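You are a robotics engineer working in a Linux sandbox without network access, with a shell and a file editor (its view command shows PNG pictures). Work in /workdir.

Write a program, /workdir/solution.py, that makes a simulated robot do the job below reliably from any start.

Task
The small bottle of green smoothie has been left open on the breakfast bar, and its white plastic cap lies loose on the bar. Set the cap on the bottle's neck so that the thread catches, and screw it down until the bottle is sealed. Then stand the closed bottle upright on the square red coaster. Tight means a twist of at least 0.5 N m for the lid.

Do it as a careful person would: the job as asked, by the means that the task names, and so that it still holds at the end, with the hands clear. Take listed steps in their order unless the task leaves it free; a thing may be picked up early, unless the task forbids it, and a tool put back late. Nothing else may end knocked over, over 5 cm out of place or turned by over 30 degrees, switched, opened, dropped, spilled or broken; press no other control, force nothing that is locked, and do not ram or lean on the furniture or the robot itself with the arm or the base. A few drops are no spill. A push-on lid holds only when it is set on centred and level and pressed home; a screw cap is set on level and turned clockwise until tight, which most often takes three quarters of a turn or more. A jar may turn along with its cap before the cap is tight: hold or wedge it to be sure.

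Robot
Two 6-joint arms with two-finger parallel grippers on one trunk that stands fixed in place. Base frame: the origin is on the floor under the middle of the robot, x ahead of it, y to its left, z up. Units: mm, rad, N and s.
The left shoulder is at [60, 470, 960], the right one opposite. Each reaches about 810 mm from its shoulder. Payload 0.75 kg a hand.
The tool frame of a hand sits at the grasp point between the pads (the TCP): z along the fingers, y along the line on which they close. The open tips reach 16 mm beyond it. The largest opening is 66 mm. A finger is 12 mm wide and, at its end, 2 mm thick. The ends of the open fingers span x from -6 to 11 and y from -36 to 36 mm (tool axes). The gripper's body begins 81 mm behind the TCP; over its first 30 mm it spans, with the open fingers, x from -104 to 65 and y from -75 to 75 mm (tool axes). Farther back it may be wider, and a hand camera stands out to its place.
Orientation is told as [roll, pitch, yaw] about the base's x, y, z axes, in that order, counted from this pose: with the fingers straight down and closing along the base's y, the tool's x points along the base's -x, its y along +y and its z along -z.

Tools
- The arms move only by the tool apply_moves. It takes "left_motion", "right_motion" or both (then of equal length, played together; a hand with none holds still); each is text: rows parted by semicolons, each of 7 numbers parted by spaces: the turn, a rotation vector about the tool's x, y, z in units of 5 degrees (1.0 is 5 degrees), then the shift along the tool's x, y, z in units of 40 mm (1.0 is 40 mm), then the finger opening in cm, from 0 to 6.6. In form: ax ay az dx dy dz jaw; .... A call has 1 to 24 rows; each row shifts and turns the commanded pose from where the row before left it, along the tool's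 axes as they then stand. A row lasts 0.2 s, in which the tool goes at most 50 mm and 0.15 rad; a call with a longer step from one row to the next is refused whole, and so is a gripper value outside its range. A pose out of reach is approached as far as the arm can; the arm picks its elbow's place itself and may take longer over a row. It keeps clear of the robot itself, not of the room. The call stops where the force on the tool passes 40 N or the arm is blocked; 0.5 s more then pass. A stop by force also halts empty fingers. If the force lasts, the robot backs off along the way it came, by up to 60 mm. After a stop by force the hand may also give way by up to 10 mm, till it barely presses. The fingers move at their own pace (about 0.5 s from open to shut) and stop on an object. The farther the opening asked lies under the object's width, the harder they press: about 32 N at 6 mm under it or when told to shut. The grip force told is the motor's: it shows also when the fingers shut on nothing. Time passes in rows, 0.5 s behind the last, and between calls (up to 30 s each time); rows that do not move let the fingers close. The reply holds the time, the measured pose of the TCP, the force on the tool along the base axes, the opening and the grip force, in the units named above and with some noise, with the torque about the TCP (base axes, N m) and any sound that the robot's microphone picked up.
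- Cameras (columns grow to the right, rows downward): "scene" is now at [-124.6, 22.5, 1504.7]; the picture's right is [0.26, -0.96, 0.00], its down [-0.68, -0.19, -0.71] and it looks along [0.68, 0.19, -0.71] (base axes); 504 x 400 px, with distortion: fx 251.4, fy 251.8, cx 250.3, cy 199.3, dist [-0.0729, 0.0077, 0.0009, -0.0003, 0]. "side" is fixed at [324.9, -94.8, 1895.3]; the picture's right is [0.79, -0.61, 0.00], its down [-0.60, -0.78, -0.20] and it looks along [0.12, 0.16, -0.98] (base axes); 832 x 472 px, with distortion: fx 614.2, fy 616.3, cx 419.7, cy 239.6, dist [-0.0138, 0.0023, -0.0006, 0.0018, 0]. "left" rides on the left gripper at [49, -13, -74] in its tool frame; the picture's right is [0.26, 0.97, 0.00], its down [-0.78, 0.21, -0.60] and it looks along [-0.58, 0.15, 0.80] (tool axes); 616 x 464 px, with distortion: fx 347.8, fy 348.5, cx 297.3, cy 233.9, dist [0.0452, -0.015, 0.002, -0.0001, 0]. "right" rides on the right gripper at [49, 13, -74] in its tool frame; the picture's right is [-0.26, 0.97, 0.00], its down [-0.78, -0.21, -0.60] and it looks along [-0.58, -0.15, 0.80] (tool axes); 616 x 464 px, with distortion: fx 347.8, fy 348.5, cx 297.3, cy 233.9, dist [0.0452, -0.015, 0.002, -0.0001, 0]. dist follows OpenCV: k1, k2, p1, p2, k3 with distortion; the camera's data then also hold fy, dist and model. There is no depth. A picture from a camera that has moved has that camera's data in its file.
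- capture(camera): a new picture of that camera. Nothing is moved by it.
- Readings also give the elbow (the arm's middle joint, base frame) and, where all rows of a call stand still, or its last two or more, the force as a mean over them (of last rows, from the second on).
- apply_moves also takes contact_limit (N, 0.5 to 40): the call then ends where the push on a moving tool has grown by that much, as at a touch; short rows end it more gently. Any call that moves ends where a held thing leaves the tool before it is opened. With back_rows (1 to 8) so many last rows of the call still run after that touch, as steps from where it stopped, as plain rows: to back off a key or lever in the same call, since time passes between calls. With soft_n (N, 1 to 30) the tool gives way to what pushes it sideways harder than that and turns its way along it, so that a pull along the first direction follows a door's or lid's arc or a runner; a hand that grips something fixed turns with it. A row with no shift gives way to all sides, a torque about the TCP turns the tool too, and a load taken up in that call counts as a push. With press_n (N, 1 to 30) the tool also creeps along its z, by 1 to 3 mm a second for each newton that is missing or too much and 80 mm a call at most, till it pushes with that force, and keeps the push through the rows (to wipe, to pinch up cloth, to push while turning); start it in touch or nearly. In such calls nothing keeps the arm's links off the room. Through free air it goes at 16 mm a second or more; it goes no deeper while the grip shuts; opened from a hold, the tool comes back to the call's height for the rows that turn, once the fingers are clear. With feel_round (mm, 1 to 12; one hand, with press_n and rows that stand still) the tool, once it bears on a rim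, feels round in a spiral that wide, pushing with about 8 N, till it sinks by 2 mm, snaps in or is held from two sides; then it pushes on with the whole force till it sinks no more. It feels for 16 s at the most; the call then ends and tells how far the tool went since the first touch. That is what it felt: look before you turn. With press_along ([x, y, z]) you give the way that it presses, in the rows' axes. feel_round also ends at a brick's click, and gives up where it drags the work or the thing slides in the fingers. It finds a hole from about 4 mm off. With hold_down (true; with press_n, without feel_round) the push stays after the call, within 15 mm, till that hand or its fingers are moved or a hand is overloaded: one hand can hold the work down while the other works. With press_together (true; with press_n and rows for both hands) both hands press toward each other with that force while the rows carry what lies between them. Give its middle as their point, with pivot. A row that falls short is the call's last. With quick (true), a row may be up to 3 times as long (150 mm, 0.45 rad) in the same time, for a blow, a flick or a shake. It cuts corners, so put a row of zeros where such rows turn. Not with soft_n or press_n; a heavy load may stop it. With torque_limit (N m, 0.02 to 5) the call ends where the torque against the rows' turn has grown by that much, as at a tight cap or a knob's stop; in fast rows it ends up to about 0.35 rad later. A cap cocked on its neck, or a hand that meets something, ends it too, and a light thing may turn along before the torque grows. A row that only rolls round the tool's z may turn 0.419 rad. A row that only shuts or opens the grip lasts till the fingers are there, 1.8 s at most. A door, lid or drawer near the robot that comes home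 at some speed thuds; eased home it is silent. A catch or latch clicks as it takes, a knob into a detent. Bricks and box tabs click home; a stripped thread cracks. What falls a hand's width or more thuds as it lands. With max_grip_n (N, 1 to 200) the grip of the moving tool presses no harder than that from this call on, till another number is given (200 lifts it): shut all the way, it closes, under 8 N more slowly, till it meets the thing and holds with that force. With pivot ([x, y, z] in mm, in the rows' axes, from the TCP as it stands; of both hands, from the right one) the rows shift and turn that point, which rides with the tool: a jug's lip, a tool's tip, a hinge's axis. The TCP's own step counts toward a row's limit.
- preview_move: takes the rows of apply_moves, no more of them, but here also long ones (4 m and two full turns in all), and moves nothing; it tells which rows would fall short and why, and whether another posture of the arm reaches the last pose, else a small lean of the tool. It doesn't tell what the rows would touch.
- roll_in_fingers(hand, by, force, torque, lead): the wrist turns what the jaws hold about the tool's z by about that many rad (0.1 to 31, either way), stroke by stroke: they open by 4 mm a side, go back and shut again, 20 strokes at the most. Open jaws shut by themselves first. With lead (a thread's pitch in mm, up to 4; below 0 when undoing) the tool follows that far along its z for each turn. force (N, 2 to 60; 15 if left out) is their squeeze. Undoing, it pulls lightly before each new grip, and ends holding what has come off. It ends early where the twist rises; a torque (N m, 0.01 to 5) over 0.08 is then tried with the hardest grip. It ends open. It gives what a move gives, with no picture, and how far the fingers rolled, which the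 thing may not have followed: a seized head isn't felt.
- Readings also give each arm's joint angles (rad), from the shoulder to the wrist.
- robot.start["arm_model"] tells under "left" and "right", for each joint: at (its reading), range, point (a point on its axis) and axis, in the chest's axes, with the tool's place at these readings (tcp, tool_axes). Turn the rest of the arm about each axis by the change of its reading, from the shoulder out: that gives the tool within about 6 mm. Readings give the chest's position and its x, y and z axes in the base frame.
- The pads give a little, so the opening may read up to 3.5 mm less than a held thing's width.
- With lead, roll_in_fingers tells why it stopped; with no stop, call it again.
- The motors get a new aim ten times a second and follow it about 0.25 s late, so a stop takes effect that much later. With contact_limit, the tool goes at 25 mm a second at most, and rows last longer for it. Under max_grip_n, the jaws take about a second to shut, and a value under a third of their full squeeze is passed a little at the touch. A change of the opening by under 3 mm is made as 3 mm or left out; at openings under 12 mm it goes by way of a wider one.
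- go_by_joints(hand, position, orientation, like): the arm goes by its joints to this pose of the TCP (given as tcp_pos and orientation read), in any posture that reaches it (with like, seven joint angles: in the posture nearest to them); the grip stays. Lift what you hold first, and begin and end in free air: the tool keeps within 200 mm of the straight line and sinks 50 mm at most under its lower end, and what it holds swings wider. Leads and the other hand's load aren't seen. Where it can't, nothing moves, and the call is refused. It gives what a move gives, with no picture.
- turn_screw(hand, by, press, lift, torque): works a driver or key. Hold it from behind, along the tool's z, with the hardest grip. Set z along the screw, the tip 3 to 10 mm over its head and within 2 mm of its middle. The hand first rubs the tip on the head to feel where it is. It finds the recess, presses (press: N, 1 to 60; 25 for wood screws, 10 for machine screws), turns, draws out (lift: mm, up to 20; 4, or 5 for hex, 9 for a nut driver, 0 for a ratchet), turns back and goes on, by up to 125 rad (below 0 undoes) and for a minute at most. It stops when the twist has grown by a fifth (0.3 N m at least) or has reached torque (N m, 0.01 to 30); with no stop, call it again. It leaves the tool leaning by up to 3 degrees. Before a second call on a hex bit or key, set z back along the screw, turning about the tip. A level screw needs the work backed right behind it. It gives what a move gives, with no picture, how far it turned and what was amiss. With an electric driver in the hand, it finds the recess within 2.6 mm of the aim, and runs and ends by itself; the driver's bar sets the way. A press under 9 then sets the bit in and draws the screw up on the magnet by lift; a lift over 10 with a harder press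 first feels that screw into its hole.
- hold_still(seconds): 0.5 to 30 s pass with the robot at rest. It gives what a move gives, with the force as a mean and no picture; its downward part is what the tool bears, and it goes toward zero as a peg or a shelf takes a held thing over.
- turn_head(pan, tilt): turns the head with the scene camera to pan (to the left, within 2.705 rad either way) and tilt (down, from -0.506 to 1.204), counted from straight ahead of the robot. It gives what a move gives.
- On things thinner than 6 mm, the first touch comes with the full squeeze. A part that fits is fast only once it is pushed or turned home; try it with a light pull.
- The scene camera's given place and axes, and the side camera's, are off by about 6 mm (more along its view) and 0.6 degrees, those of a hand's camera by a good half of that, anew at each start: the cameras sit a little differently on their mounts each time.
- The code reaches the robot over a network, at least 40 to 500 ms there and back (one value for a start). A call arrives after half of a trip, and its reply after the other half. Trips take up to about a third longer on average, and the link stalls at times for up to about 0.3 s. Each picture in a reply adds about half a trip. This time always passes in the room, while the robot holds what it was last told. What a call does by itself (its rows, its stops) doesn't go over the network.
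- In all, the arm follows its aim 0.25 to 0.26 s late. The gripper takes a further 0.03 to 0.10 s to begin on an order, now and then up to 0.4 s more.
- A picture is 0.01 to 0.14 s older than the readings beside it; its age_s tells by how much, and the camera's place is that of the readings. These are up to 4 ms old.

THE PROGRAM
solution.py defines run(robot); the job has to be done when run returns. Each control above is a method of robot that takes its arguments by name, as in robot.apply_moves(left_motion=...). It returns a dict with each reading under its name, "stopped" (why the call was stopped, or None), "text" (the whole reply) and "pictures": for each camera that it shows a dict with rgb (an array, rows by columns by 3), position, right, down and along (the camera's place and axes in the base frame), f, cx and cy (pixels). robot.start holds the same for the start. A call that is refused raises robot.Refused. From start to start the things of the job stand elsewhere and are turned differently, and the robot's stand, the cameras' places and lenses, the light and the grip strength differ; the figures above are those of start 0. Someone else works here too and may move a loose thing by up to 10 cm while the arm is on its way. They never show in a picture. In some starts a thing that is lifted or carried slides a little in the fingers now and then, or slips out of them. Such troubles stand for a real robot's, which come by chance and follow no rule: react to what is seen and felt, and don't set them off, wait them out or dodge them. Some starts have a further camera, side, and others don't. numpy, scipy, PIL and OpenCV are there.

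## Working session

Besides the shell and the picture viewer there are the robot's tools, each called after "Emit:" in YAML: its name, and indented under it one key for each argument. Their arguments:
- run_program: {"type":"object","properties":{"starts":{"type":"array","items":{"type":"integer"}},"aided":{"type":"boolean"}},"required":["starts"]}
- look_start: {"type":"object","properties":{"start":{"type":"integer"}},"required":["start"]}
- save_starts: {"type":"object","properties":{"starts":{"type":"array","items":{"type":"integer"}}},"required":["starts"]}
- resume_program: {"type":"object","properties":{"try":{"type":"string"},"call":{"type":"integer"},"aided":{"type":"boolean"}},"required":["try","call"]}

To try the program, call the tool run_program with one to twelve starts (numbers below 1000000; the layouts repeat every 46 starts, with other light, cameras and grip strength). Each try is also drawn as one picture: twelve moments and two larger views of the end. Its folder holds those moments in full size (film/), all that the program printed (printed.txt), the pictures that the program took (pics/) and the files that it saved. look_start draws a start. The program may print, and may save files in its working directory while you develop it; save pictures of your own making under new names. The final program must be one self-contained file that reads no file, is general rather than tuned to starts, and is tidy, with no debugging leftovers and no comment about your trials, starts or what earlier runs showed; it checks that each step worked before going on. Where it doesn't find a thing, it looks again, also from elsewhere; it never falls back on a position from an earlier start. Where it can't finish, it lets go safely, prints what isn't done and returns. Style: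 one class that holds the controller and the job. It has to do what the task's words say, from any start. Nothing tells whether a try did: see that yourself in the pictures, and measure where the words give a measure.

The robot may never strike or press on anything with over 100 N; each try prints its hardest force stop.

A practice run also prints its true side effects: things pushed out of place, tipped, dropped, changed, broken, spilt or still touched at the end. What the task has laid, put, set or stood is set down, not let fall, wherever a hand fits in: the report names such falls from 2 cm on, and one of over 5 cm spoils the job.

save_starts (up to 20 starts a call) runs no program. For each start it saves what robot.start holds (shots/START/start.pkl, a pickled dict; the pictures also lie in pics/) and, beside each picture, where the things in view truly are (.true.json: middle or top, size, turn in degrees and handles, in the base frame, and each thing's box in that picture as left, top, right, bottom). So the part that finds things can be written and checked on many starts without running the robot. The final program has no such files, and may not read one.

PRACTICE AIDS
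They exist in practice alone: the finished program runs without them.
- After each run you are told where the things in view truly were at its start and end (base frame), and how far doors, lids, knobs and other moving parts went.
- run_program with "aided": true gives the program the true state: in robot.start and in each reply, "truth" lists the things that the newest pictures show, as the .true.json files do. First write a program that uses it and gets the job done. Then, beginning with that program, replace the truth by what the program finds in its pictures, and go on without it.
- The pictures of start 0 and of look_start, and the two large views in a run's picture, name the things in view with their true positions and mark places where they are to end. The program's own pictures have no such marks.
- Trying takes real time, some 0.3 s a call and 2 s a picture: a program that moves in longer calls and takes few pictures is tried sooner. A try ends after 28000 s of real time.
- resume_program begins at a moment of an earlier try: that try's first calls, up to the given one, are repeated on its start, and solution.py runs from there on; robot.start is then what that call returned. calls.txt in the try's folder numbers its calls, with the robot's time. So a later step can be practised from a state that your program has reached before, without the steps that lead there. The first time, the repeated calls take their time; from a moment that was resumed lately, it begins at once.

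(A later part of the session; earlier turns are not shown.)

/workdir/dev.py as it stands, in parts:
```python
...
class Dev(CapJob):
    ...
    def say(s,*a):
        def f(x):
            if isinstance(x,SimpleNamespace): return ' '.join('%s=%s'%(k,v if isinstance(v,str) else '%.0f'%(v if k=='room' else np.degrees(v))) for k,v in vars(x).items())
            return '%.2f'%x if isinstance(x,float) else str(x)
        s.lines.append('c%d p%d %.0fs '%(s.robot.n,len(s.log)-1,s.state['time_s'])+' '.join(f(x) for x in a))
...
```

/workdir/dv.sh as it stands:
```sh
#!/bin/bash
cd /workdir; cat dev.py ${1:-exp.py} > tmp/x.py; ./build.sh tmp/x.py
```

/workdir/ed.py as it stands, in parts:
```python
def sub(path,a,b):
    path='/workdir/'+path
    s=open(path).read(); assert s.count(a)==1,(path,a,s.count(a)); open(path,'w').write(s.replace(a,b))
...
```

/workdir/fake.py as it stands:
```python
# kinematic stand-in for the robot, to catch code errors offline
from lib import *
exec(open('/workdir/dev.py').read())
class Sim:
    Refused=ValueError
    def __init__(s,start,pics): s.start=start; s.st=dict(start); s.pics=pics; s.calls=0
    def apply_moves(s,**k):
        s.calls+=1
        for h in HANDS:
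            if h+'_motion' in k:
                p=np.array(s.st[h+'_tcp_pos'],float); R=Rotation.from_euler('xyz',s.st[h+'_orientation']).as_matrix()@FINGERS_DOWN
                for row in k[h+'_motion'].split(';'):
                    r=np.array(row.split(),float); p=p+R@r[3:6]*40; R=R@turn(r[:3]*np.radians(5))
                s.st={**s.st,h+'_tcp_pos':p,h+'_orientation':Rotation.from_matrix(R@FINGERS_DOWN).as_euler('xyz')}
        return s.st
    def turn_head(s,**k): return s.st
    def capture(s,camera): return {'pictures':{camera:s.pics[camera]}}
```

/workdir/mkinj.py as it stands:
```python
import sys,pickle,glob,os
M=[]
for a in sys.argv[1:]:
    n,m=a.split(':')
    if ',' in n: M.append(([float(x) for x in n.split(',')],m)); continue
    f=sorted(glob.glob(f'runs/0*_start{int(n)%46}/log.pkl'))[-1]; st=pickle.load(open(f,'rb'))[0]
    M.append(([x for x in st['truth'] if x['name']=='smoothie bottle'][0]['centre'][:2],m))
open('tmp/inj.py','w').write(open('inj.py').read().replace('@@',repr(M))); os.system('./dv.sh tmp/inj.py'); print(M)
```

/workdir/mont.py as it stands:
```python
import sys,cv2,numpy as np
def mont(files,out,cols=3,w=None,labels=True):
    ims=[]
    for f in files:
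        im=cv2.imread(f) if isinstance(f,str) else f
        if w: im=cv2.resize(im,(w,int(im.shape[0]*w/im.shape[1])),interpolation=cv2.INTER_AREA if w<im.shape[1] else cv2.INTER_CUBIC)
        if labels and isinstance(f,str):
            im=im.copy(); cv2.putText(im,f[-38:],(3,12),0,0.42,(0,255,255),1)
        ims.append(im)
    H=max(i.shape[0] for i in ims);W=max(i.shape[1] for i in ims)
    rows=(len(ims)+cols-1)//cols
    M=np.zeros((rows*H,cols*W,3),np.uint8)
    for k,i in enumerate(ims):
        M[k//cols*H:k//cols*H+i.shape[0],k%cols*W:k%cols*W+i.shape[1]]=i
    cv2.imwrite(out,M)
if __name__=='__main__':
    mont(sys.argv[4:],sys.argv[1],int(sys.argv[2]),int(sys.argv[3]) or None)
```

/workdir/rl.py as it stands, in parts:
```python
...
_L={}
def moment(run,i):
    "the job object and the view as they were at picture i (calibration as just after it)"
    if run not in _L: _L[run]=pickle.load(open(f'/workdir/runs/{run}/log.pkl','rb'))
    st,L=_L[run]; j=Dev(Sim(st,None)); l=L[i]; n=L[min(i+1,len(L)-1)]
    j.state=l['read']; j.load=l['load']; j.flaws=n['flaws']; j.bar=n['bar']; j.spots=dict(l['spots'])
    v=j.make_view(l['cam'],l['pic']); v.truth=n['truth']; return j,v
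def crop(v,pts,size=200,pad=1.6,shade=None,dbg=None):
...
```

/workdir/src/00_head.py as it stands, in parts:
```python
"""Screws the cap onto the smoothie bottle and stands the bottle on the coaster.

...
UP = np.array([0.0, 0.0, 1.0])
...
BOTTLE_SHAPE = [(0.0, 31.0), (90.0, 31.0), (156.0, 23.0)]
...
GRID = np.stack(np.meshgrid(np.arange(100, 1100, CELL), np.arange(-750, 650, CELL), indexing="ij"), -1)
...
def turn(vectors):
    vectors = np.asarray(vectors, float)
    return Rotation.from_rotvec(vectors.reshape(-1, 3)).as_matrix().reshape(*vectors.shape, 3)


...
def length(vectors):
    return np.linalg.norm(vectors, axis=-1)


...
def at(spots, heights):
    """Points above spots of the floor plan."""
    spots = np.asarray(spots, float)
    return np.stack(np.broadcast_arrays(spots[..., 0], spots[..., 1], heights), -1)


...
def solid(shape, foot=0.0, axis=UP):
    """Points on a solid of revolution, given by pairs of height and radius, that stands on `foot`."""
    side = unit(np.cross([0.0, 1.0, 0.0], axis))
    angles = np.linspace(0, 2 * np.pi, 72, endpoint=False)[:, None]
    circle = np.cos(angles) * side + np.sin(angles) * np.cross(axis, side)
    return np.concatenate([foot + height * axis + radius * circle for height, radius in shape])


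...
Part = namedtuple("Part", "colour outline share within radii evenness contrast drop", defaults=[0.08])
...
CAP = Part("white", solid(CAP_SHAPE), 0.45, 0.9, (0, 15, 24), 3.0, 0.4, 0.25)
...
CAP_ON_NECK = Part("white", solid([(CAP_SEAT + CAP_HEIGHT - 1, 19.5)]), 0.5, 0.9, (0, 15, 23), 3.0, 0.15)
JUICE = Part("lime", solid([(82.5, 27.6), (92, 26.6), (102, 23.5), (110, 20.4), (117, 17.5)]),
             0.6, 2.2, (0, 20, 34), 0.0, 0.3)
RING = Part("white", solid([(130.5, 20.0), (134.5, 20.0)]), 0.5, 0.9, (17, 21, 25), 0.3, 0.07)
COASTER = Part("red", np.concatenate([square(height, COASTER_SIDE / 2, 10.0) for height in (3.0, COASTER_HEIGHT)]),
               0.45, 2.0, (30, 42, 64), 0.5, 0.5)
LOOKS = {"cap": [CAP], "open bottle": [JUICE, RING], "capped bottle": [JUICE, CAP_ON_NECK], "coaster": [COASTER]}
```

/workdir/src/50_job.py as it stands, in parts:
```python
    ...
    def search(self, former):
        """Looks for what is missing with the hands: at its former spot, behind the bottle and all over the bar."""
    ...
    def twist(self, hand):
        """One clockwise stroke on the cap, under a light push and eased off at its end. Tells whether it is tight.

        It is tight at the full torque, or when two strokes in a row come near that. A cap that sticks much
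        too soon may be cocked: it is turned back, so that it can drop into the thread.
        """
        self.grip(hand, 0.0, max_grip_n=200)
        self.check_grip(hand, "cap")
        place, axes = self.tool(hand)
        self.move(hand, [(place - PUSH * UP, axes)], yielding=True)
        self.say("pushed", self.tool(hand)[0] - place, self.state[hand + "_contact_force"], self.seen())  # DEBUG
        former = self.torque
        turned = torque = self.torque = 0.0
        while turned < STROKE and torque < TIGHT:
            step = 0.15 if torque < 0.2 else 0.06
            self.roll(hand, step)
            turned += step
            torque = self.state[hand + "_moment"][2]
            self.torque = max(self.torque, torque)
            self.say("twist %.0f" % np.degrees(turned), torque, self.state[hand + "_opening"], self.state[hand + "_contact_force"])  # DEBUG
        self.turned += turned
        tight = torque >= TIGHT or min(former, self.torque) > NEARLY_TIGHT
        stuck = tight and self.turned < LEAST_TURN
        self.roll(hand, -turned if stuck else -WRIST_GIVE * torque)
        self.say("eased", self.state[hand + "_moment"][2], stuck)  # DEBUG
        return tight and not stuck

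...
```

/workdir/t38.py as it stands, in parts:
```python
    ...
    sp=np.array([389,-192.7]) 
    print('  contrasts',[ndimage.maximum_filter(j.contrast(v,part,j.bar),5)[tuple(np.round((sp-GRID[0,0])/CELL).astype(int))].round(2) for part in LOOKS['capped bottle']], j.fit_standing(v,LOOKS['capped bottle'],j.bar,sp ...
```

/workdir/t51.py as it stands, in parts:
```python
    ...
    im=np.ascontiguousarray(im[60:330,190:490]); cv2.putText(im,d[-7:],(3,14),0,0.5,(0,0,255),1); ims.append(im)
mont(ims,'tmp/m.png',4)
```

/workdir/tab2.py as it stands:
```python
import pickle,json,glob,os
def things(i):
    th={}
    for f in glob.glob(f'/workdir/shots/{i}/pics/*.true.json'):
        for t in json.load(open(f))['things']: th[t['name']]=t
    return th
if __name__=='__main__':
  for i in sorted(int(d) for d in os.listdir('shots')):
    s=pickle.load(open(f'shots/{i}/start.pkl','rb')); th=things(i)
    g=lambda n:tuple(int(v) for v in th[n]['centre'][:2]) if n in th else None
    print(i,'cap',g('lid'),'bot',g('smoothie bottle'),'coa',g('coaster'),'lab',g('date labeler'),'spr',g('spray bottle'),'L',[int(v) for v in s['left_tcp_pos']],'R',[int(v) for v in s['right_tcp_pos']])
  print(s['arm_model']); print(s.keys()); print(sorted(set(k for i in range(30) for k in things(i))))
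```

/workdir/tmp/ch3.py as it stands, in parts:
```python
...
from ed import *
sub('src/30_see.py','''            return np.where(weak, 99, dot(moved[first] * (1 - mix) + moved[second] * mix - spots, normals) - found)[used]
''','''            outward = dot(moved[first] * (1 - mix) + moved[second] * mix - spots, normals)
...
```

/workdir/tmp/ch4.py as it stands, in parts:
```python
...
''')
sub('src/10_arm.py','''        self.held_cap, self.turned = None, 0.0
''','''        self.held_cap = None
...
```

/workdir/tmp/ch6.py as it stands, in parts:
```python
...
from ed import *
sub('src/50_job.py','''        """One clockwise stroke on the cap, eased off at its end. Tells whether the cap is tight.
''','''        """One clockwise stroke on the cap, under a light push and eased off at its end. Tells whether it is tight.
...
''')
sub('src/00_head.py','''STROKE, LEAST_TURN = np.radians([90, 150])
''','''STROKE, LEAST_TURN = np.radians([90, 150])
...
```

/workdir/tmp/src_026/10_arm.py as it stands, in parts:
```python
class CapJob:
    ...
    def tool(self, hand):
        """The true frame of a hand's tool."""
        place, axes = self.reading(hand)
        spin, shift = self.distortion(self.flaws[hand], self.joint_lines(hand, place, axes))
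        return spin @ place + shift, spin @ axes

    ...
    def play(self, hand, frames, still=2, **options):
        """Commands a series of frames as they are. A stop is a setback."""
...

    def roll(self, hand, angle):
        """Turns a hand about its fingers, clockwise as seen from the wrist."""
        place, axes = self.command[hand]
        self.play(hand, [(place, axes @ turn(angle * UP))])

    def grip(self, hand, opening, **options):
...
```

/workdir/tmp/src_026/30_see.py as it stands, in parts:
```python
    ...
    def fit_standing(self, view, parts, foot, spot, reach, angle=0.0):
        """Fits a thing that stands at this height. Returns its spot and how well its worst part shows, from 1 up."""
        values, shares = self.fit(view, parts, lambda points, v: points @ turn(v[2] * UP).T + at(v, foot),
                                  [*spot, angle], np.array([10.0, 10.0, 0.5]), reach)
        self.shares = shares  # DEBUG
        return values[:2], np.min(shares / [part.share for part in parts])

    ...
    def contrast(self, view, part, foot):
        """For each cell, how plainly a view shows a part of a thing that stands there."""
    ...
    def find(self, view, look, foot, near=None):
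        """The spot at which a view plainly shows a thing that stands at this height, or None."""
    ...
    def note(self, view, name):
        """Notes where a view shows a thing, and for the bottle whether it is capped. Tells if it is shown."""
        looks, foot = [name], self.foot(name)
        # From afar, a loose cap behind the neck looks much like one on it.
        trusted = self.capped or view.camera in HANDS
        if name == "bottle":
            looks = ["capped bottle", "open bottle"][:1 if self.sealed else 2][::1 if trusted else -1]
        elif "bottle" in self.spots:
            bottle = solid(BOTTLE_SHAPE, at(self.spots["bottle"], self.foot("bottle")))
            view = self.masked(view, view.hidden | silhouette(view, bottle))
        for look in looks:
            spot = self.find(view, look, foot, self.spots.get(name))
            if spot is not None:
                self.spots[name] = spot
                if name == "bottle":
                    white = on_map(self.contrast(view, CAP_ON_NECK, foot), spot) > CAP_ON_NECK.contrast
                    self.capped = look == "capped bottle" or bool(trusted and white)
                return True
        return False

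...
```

```bash
cd /workdir && cat > t54.py <<'EOF'
from rl import *
import sys
ims=[]
for a in sys.argv[1:]:
    run,i=a.split(':'); j,v=moment(run,int(i)); j.sealed=j.capped=True
    foot=j.foot('bottle'); s=j.find(v,'capped bottle',foot,j.spots['bottle']); print(a,s,j.spots,[(np.round(t[0],2),t[2],round(t[3],2)) for t in j.tried])
    print('  contrasts',[float(j.contrast(v,p,foot)[length(GRID-j.spots['bottle'])<25].max().round(2)) for p in LOOKS['capped bottle']])
    t=np.array(v.truth['smoothie bottle']['centre'])[:2]
    sp,q=j.fit_standing(v,LOOKS['capped bottle'],foot,t,8.); print('  at truth',sp,j.shares)
    ims.append(crop(v,solid(BOTTLE_SHAPE,at(t,foot)),400,1.5,dbg=v.dbg))
mont(ims,'tmp/m.png',4)
EOF
python3 t54.py 027_start53:69 027_start53:71 027_start47:78 027_start47:79
python3 - <<'EOF'
import pickle,numpy as np
np.set_printoptions(precision=2,suppress=True,linewidth=170)
for run,a,b,h in (('027_start39',346,363,'left'),('027_start36',151,168,'left')):
    C={c[0]:c for c in pickle.load(open(f'/workdir/runs/{run}/calls.pkl','rb'))}
    for k in range(a,b):
        r=C[k][3]
        if h+'_tcp_pos' in r: print(k,np.array(r[h+'_tcp_pos']),np.array(r[h+'_orientation']),np.array(r[h+'_contact_force']),np.degrees(r[h+'_joint angles']),C[k][2].get(h+'_motion','')[:56])
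EOF
```

```text
027_start53:69 None {'bottle': array([604.46,  -1.19]), 'coaster': array([590.49,  -0.22])} [(array([0.56, 0.52], dtype=float32), array([599.37,  -2.78]), np.float64(0.92)), (array([0.56, 0.52], dtype=float32), array([599.43,  -2.78]), np.float64(0.9))]
  contrasts [0.6700000166893005, 0.5199999809265137]
  at truth [599.5   -2.71] [0.54 0.93]
027_start53:71 None {'bottle': array([604.46,  -1.19]), 'coaster': array([590.49,  -0.22])} [(array([0.54, 0.49], dtype=float32), array([598.75,  -2.65]), np.float64(0.93)), (array([0.54, 0.49], dtype=float32), array([598.8 ,  -2.63]), np.float64(0.9))]
  contrasts [0.6600000262260437, 0.5]
  at truth [598.91  -2.61] [0.55 0.91]
027_start47:78 None {'bottle': array([549.03,  14.26]), 'coaster': array([554.85,   1.53])} [(array([0.59, 0.55], dtype=float32), array([555.43,   5.5 ]), np.float64(0.92)), (array([0.59, 0.55], dtype=float32), array([555.42,   5.52]), np.float64(0.92))]
  contrasts [0.7200000286102295, 0.550000011920929]
  at truth [555.47   5.48] [0.54 0.91]
027_start47:79 None {'bottle': array([549.03,  14.26]), 'coaster': array([554.85,   1.53])} [(array([0.55, 0.52], dtype=float32), array([554.68,   5.67]), np.float64(0.99)), (array([0.55, 0.52], dtype=float32), array([554.71,   5.64]), np.float64(0.95))]
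  contrasts [0.7200000286102295, 0.5199999809265137]
  at truth [554.82   5.59] [0.55 0.92]
346 [ 308.4  121.6 1080.2] [0.01 0.03 1.3 ] [ 12.1 -17.7   8.2] [ 53.57  13.69   0.    68.12   2.01  97.57 128.23] 0.02921 -0.01156 -0.00927 -0.03286 -0.00648 0.16017 6.60
347 [ 308.5  121.5 1073.4] [0.01 0.03 1.3 ] [ 13.  -16.3   6.5] [ 53.57  13.52   0.    69.79   2.01  96.09 128.23] 0.01765 0.03073 -0.00984 -0.02361 -0.00613 0.17155 6.600
348 [ 308.   121.9 1073.5] [0.01 0.04 1.3 ] [ 11.  -15.    4.2] [ 53.57  13.29   0.    70.07   2.01  95.91 128.23] 0.00000 0.00000 0.00000 0.00000 0.00000 0.00000 0.00000;
349 [ 308.2  122.1 1073.3] [0.01 0.04 1.3 ] [ 12.9 -16.7   8.3] [ 53.57  13.01   0.    70.42   2.01  95.51 128.23] -0.00335 0.01901 -0.00412 -0.00104 0.01247 0.05039 0.000
350 [ 308.   122.5 1073.5] [0.   0.04 1.15] [-0.3 -1.2  0.6] [ 53.57  12.89   0.    70.59   2.01  95.4  119.92] -0.00000 -0.00000 0.85944 0.00000 0.00000 0.00000 0.0000
351 [ 307.9  122.7 1074.1] [-0.    0.04  1.  ] [-1.   1.  -1.3] [ 53.57  12.89   0.    70.47   2.01  95.63 111.38] -0.00000 -0.00000 0.85944 0.00000 0.00000 0.00000 0.0000
352 [ 307.9  122.7 1074.4] [-0.01  0.04  0.85] [ 2.5 -1.8  0.3] [ 53.57  12.78   0.    70.47   2.01  95.63 102.67] -0.00000 -0.00000 0.85944 0.00000 0.00000 0.00000 0.0000
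353 [ 307.6  122.8 1074.9] [-0.01  0.04  0.7 ] [-2.3  4.3 -1.9] [53.57 12.78  0.   70.42  2.01 95.68 94.19] -0.00000 -0.00000 0.85944 0.00000 0.00000 0.00000 0.0000
354 [ 307.6  122.5 1075.3] [-0.03  0.03  0.55] [ 0.4 -2.  -3.7] [53.57 12.78  0.   70.42  2.01 95.63 85.2 ] -0.00000 -0.00000 0.85944 0.00000 0.00000 0.00000 0.0000
355 [ 308.1  123.2 1075.6] [-0.03  0.03  0.4 ] [ 0.5 -1.3 -2.1] [53.51 12.78  0.   70.42  1.89 95.68 76.49] -0.00000 -0.00000 0.85944 0.00000 0.00000 0.00000 0.0000
356 [ 308.   123.6 1075.8] [-0.03  0.02  0.26] [ 3.4 -4.7 -0.9] [53.51 12.78  0.   70.42  2.01 95.8  68.3 ] -0.00000 -0.00000 0.85944 0.00000 0.00000 0.00000 0.0000
357 [ 308.1  123.6 1076. ] [-0.03  0.02  0.1 ] [ 1.7 -3.8 -2. ] [53.51 12.72  0.   70.42  1.89 95.8  59.59] -0.00000 -0.00000 0.85944 0.00000 0.00000 0.00000 0.0000
358 [ 308.   123.6 1076. ] [-0.04  0.01 -0.05] [ 6.5 -7.8  3.3] [53.51 12.72  0.   70.42  1.89 95.8  50.88] -0.00000 0.00000 0.85944 0.00000 0.00000 0.00000 0.00000
359 [ 308.2  123.7 1076.1] [-0.04  0.01 -0.2 ] [  8.4 -10.    4.6] [53.51 12.72  0.   70.42  1.89 95.8  42.28] -0.00000 0.00000 0.85944 0.00000 0.00000 0.00000 0.00000
360 [ 308.2  123.7 1075.6] [-0.04  0.   -0.35] [ 5.5 -7.7  2.5] [53.51 12.72  0.   70.47  1.89 95.63 33.69] -0.00000 0.00000 0.85944 0.00000 0.00000 0.00000 0.00000
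361 [ 308.2  123.7 1075.6] [-0.04  0.   -0.35] [ 5.7 -7.   1.8] [53.51 12.72  0.   70.47  1.89 95.63 33.69] -0.00000 0.00000 -0.01719 0.00000 0.00000 0.00000 0.0000
362 [ 308.2  123.7 1075.9] [-0.04  0.   -0.35] [-0.3  0.4 -2.7] [53.51 12.61  0.   70.47  1.89 95.63 33.69] 0.00000 0.00000 0.00000 0.00000 0.00000 0.00000 6.60000;
151 [ 315.8  123.9 1074.4] [-0.02 -0.03  1.18] [ 10.4 -15.6   8. ] [ 54.49  14.61   0.    68.01  -2.01  97.52 121.93] -0.00691 0.01920 0.03504 -0.00132 -0.01224 0.13964 6.600
152 [ 315.5  124.1 1073. ] [-0.02 -0.03  1.18] [ 10.9 -16.    7.6] [ 54.49  14.5    0.    68.3   -2.01  97.29 121.93] 0.00858 0.02195 0.01067 0.00922 0.00882 0.02564 6.60000;
153 [ 315.4  124.  1072.7] [-0.02 -0.03  1.18] [  7.2 -12.6   2.7] [ 54.37  14.21   0.    68.93  -1.78  96.72 121.58] 0.00000 0.00000 0.00000 0.00000 0.00000 0.00000 0.00000;
154 [ 315.4  124.1 1072.7] [-0.02 -0.03  1.18] [ 10.7 -15.6   8.4] [ 54.37  14.09   0.    68.98  -1.78  96.6  121.58] 0.02911 0.05958 0.04202 0.00026 0.00211 0.05684 0.00000;
155 [ 315.1  124.5 1072.8] [-0.03 -0.02  1.03] [ 5.1 -7.   0. ] [ 54.32  13.58   0.    69.67  -1.72  95.91 112.99] -0.00000 -0.00000 0.85944 0.00000 0.00000 0.00000 0.0000
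156 [ 315.1  124.6 1072.7] [-0.02 -0.02  0.88] [  8.3 -11.9   6. ] [ 54.32  13.58   0.    69.67  -1.6   95.91 104.39] -0.00000 0.00000 0.85944 0.00000 0.00000 0.00000 0.00000
157 [ 315.1  124.7 1072.6] [-0.02 -0.03  0.73] [ 4.  -5.3  1.9] [54.32 13.58  0.   69.67 -1.6  95.91 95.91] -0.00000 0.00000 0.85944 0.00000 0.00000 0.00000 0.00000
158 [ 315.1  124.7 1072.7] [-0.01 -0.03  0.58] [-1.7  1.9 -1.2] [54.32 13.58  0.   69.67 -1.49 95.91 87.32] -0.00000 0.00000 0.85944 0.00000 0.00000 0.00000 0.00000
159 [ 315.1  124.7 1072.7] [-0.01 -0.03  0.43] [-2.4  1.5 -1.7] [54.32 13.58  0.   69.67 -1.49 95.91 78.5 ] -0.00000 0.00000 0.85944 0.00000 0.00000 0.00000 0.00000
160 [ 315.1  124.7 1072.7] [-0.   -0.03  0.28] [-0.1 -0.9  0.5] [54.2  13.58  0.   69.67 -1.49 95.91 70.07] -0.00000 0.00000 0.85944 0.00000 0.00000 0.00000 0.00000
161 [ 315.1  124.7 1072.7] [ 0.   -0.03  0.13] [-0.9 -0.3 -0.7] [54.2  13.58  0.   69.67 -1.49 95.91 61.31] -0.00000 0.00000 0.85944 0.00000 0.00000 0.00000 0.00000
162 [ 315.1  124.7 1072.6] [ 0.01 -0.03 -0.02] [-2.6  2.9 -2.5] [54.2  13.58  0.   69.67 -1.49 95.91 52.83] -0.00000 0.00000 0.85944 0.00000 0.00000 0.00000 0.00000
163 [ 315.   124.6 1072.5] [ 0.01 -0.03 -0.17] [-2.   1.8 -1.8] [54.2  13.58  0.   69.67 -1.49 95.91 44.18] -0.00000 0.00000 0.85944 0.00000 0.00000 0.00000 0.00000
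164 [ 315.   124.6 1072.5] [ 0.01 -0.03 -0.32] [-1.8  2.2 -2.3] [54.32 13.58  0.   69.79 -1.49 95.91 35.7 ] -0.00000 0.00000 0.85944 0.00000 0.00000 0.00000 0.00000
165 [ 315.   124.5 1072.3] [ 0.02 -0.02 -0.48] [ 1.5 -3.7  1.2] [54.32 13.58  0.   69.79 -1.49 95.91 26.81] -0.00000 0.00000 0.85944 0.00000 0.00000 0.00000 0.00000
166 [ 314.9  124.8 1072.1] [ 0.02 -0.02 -0.48] [ 0.9 -2.2 -0.8] [54.32 13.58  0.   69.79 -1.49 95.91 26.7 ] 0.00000 -0.00000 -0.07448 0.00000 0.00000 0.00000 0.0000
167 [ 314.9  124.8 1072.4] [ 0.02 -0.02 -0.47] [ 0.5 -1.6 -2.4] [54.2  13.58  0.   69.79 -1.49 95.91 26.99] 0.00000 0.00000 0.00000 0.00000 0.00000 0.00000 6.60000;
```

View /workdir/tmp/m.png

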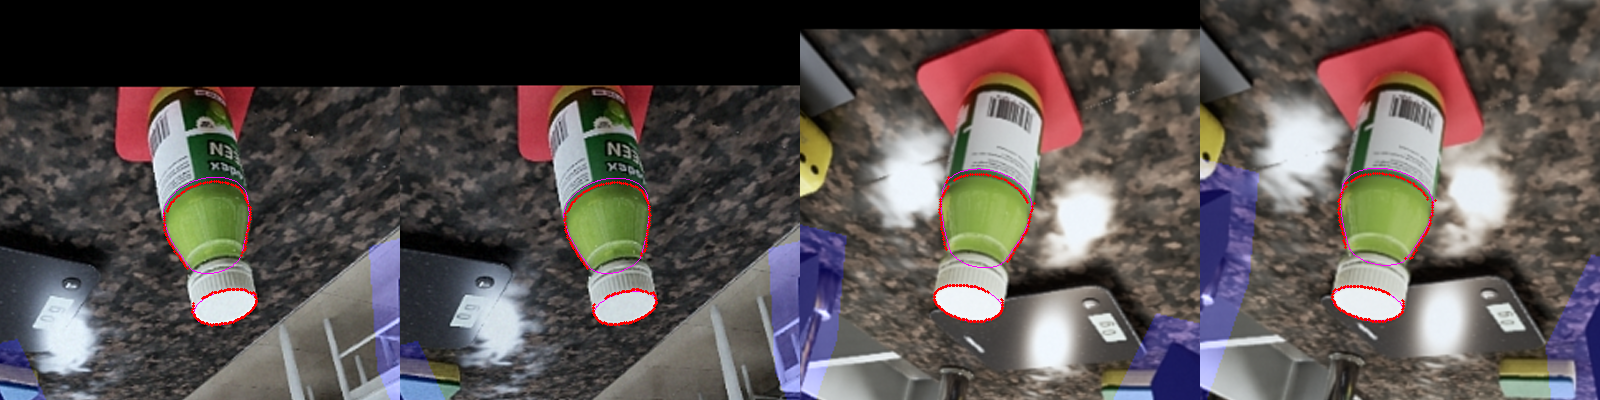

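```bash
cd /workdir && cat > t55.py <<'EOF'
from rl import *
import sys,glob,re,rl
rows=[]
H=(153.5,152,151,150)
for d in sorted(glob.glob('runs/027_*'))+sorted(glob.glob('runs/025_*')):
    run=d[5:]; L=open(d+'/say.txt').read().splitlines()
    k=max(i for i,l in enumerate(L) if ' eased ' in l)
    ps=sorted({int(l.split()[1][1:]) for l in L[k:] if re.search(r' note \w+ bottle',l)})
    for p in ps:
        j,v=moment(run,p); j.sealed=j.capped=True
        if 'smoothie bottle' not in v.truth: continue
        c=np.array(v.truth['smoothie bottle']['centre']); foot=j.bar+(6 if c[2]>992 else 0)
        row=[]
        for h in H:
            parts=[JUICE,CAP_ON_NECK._replace(outline=solid([(h,19.5)]))]
            s=j.fit_standing(v,[JUICE],foot,c[:2],14.)[0]
            s,q=j.fit_standing(v,parts,foot,s,4.); row+=list(j.shares)
        rows.append((v.camera=='scene',row,run,p))
    rl._L.clear()
pickle.dump(rows,open('tmp/t55.pkl','wb'))
for sc in (False,True):
    A=np.array([r[1] for r in rows if r[0]==sc]); print('scene' if sc else 'hand',len(A))
    for q in (0,5,25,50): print(q,np.percentile(A,q,axis=0))
EOF
python3 t55.py
```

```text
hand 51
0 [0.54 0.59 0.64 0.61 0.77 0.6  0.75 0.62]
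5 [0.56 0.67 0.69 0.71 0.83 0.7  0.8  0.67]
25 [0.65 0.79 0.83 0.8  0.88 0.8  0.88 0.8 ]
50 [0.76 0.85 0.89 0.85 0.92 0.86 0.9  0.84]
scene 32
0 [0.96 0.36 1.   0.36 0.98 0.36 0.99 0.37]
5 [1.   0.61 1.   0.62 1.   0.63 1.   0.63]
25 [1.   0.95 1.   0.95 1.   0.94 1.   0.95]
50 [1. 1. 1. 1. 1. 1. 1. 1.]
```

```bash
cd /workdir && python3 - <<'EOF'
import pickle
for sc,row,run,p in pickle.load(open('tmp/t55.pkl','rb')):
    if row[5]<0.7:
        print(sc,run,p,row[4:6],[l.strip() for l in open(f'runs/{run}/say.txt') if f' p{p} ' in l and 'note' in l and 'bottle' in l][:1])
EOF
grep -h "NOT SEEN" runs/02[357]_*/say.txt | awk '{print $5=="scene"?"scene":"hand",$6}' | sort | uniq -c; grep -c "NOT SEEN" runs/02[357]_*/say.txt | grep -v ":0"
cat > tmp/ch7.py <<'EOF'
import sys,glob,re; sys.path.insert(0,'/workdir')
from ed import *
sub('src/00_head.py','''JUICE = Part(''','''CAP_SCREWED_DOWN = CAP_ON_NECK._replace(outline=CAP_ON_NECK.outline - 2.5 * UP)
JUICE = Part(''')
sub('src/00_head.py','''LOOKS = {"cap": [CAP], "open bottle": [JUICE, RING], "capped bottle": [JUICE, CAP_ON_NECK], "coaster": [COASTER]}
''','''LOOKS = {"cap": [CAP], "coaster": [COASTER], "open bottle": [JUICE, RING],
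         "capped bottle": [JUICE, CAP_ON_NECK], "sealed bottle": [JUICE, CAP_SCREWED_DOWN]}
''')
sub('src/30_see.py','''            looks = ["capped bottle", "open bottle"][:1 if self.sealed else 2][::1 if trusted else -1]
''','''            looks = ["sealed bottle"] if self.sealed else ["capped bottle", "open bottle"][::1 if trusted else -1]
''')
sub('src/30_see.py','''self.capped = look == "capped bottle" or''','''self.capped = look != "open bottle" or''')
sub('src/10_arm.py','''    def roll(self, hand, angle):
        """Turns a hand about its fingers, clockwise as seen from the wrist."""
        place, axes = self.command[hand]
        self.play(hand, [(place, axes @ turn(angle * UP))])
''','''    def roll(self, hand, angle, sink=0.0):
        """Turns a hand about its fingers, clockwise as seen from the wrist, and lets it sink meanwhile."""
        place, axes = self.command[hand]
        self.play(hand, [(place - sink * UP, axes @ turn(angle * UP))])
''')
sub('src/50_job.py','''            self.roll(hand, step)
''','''            # The arm may creep up as it turns, which would lift the cap off the thread.
            self.roll(hand, step, np.clip(self.tool(hand)[0][2] - place[2], 0.0, 1.0))
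''')
EOF
python3 tmp/ch7.py; python3 mkfinal.py
```

```text
True 027_start116 63 [np.float64(1.0), np.float64(0.35833333333333334)] ['c305 p63 430s note scene bottle NOT SEEN capped']
False 027_start36 41 [np.float64(0.90625), np.float64(0.6)] ['c231 p41 369s note left bottle [307.73 122.47] capped err [-5.27 -0.53]']
False 027_start38 45 [np.float64(0.8526315789473684), np.float64(0.6416666666666667)] ['c265 p45 501s note left bottle [294.01 167.96] capped err [-6.99  1.96]']
True 025_start116 66 [np.float64(1.0), np.float64(0.38333333333333336)] ['c320 p66 481s note scene bottle NOT SEEN capped']
False 025_start94 68 [np.float64(0.8854166666666666), np.float64(0.675)] ['c318 p68 508s note left bottle [375.06 101.72] capped err [0.06 1.72]']
     17 hand bottle
      2 hand coaster
      3 scene bottle
      3 scene cap
      3 scene coaster
runs/023_start20/say.txt:2
runs/023_start21/say.txt:2
runs/023_start24/say.txt:1
runs/023_start25/say.txt:2
runs/023_start26/say.txt:4
runs/025_start116/say.txt:2
runs/025_start95/say.txt:1
runs/027_start116/say.txt:2
runs/027_start39/say.txt:2
runs/027_start40/say.txt:1
runs/027_start47/say.txt:2
runs/027_start49/say.txt:2
runs/027_start53/say.txt:5
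1419 lines
```

```bash
cd /workdir && grep -A3 "NOT SEEN" runs/027_start116/say.txt | cut -c1-110; for r in 023_start20 023_start21 023_start24 023_start26 025_start95 027_start39 027_start40 027_start49 027_start53; do grep "NOT SEEN" runs/$r/say.txt | awk -v r=$r '{print r,$2,$5,$6,$9}'; done; python3 t54.py 027_start116:63 027_start39:$(grep "NOT SEEN" runs/027_start39/say.txt | head -1 | awk '{print substr($2,2)}') 027_start40:$(grep "NOT SEEN" runs/027_start40/say.txt | head -1 | awk '{print substr($2,2)}')
```

```text
c305 p63 430s note scene bottle NOT SEEN capped 
c305 p63 430s note scene coaster NOT SEEN capped 
c305 p63 430s map shift [ 3.5  -1.24  0.  ] bar 914.7
c306 p63 435s travel left lack 0 [ 380.  334. 1178.] err [-1. -2.  0.]
c307 p64 435s note left bottle [535.74 269.34] capped err [ 7.74 -5.66]
023_start20 p30 left bottle 
023_start20 p36 left bottle capped
023_start21 p39 left coaster capped
023_start21 p40 left coaster capped
023_start24 p12 left bottle 
023_start26 p51 left bottle capped
023_start26 p52 left bottle capped
023_start26 p53 left bottle capped
023_start26 p54 scene bottle capped
025_start95 p67 right bottle capped
027_start39 p56 scene cap 
027_start39 p57 left bottle 
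027_start40 p37 left bottle 
027_start49 p67 scene coaster capped
027_start49 p68 right bottle capped
027_start53 p29 scene cap 
027_start53 p30 left bottle 
027_start53 p69 right bottle capped
027_start53 p70 right bottle capped
027_start53 p71 right bottle capped
027_start116:63 None {'bottle': array([530.07, 271.28]), 'coaster': array([532.72, 266.13])} [(array([0.57, 0.05], dtype=float32), array([526.81, 269.11]), np.float64(0.7)), (array([0.57, 0.05], dtype=float32), array([526.57, 269.42]), np.float64(0.72))]
  contrasts [0.6800000071525574, 0.07999999821186066]
  at truth [526.64 269.55] [1.   0.36]
027_start39:56 None {'bottle': array([338.37,  46.82]), 'coaster': array([627.9 , -80.19]), 'cap': array([435.55,  59.31])} []
  contrasts [0.7099999785423279, -0.07999999821186066]
  at truth [329.85  39.16] [1.   0.48]
027_start40:37 None {'bottle': array([309.74, 120.28]), 'coaster': array([540.06,   4.13]), 'cap': array([430.92,  56.72])} []
  contrasts [0.800000011920929, -0.23999999463558197]
  at truth [308.74 124.2 ] [0.94 0.22]
```

View /workdir/tmp/m.png

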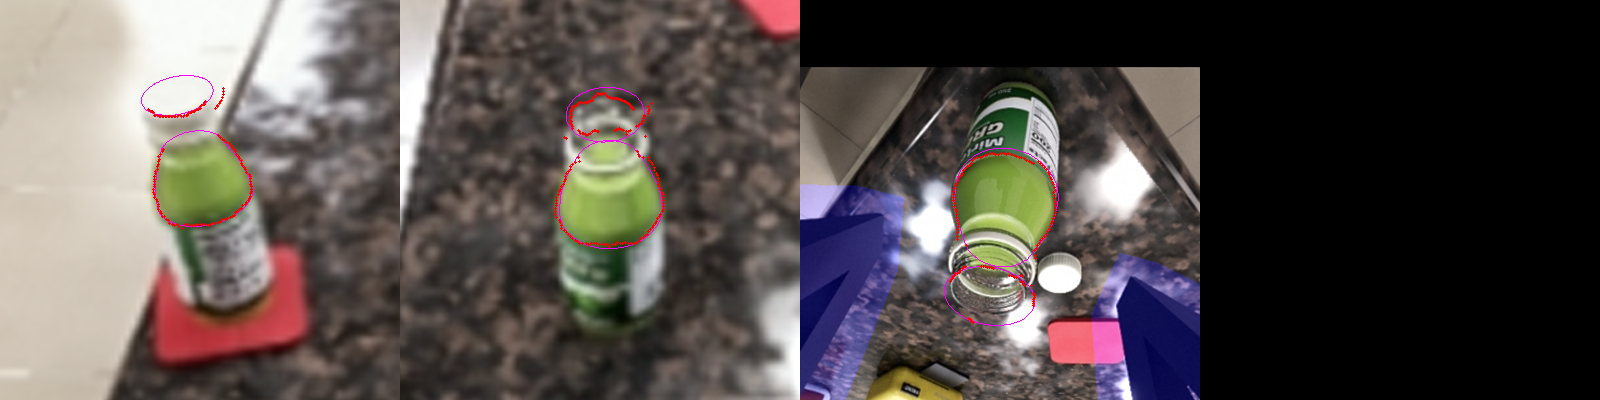

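```bash
cd /workdir && python3 mkinj.py 442,26:none
```

```text
[([442.0, 26.0], 'none')]
```

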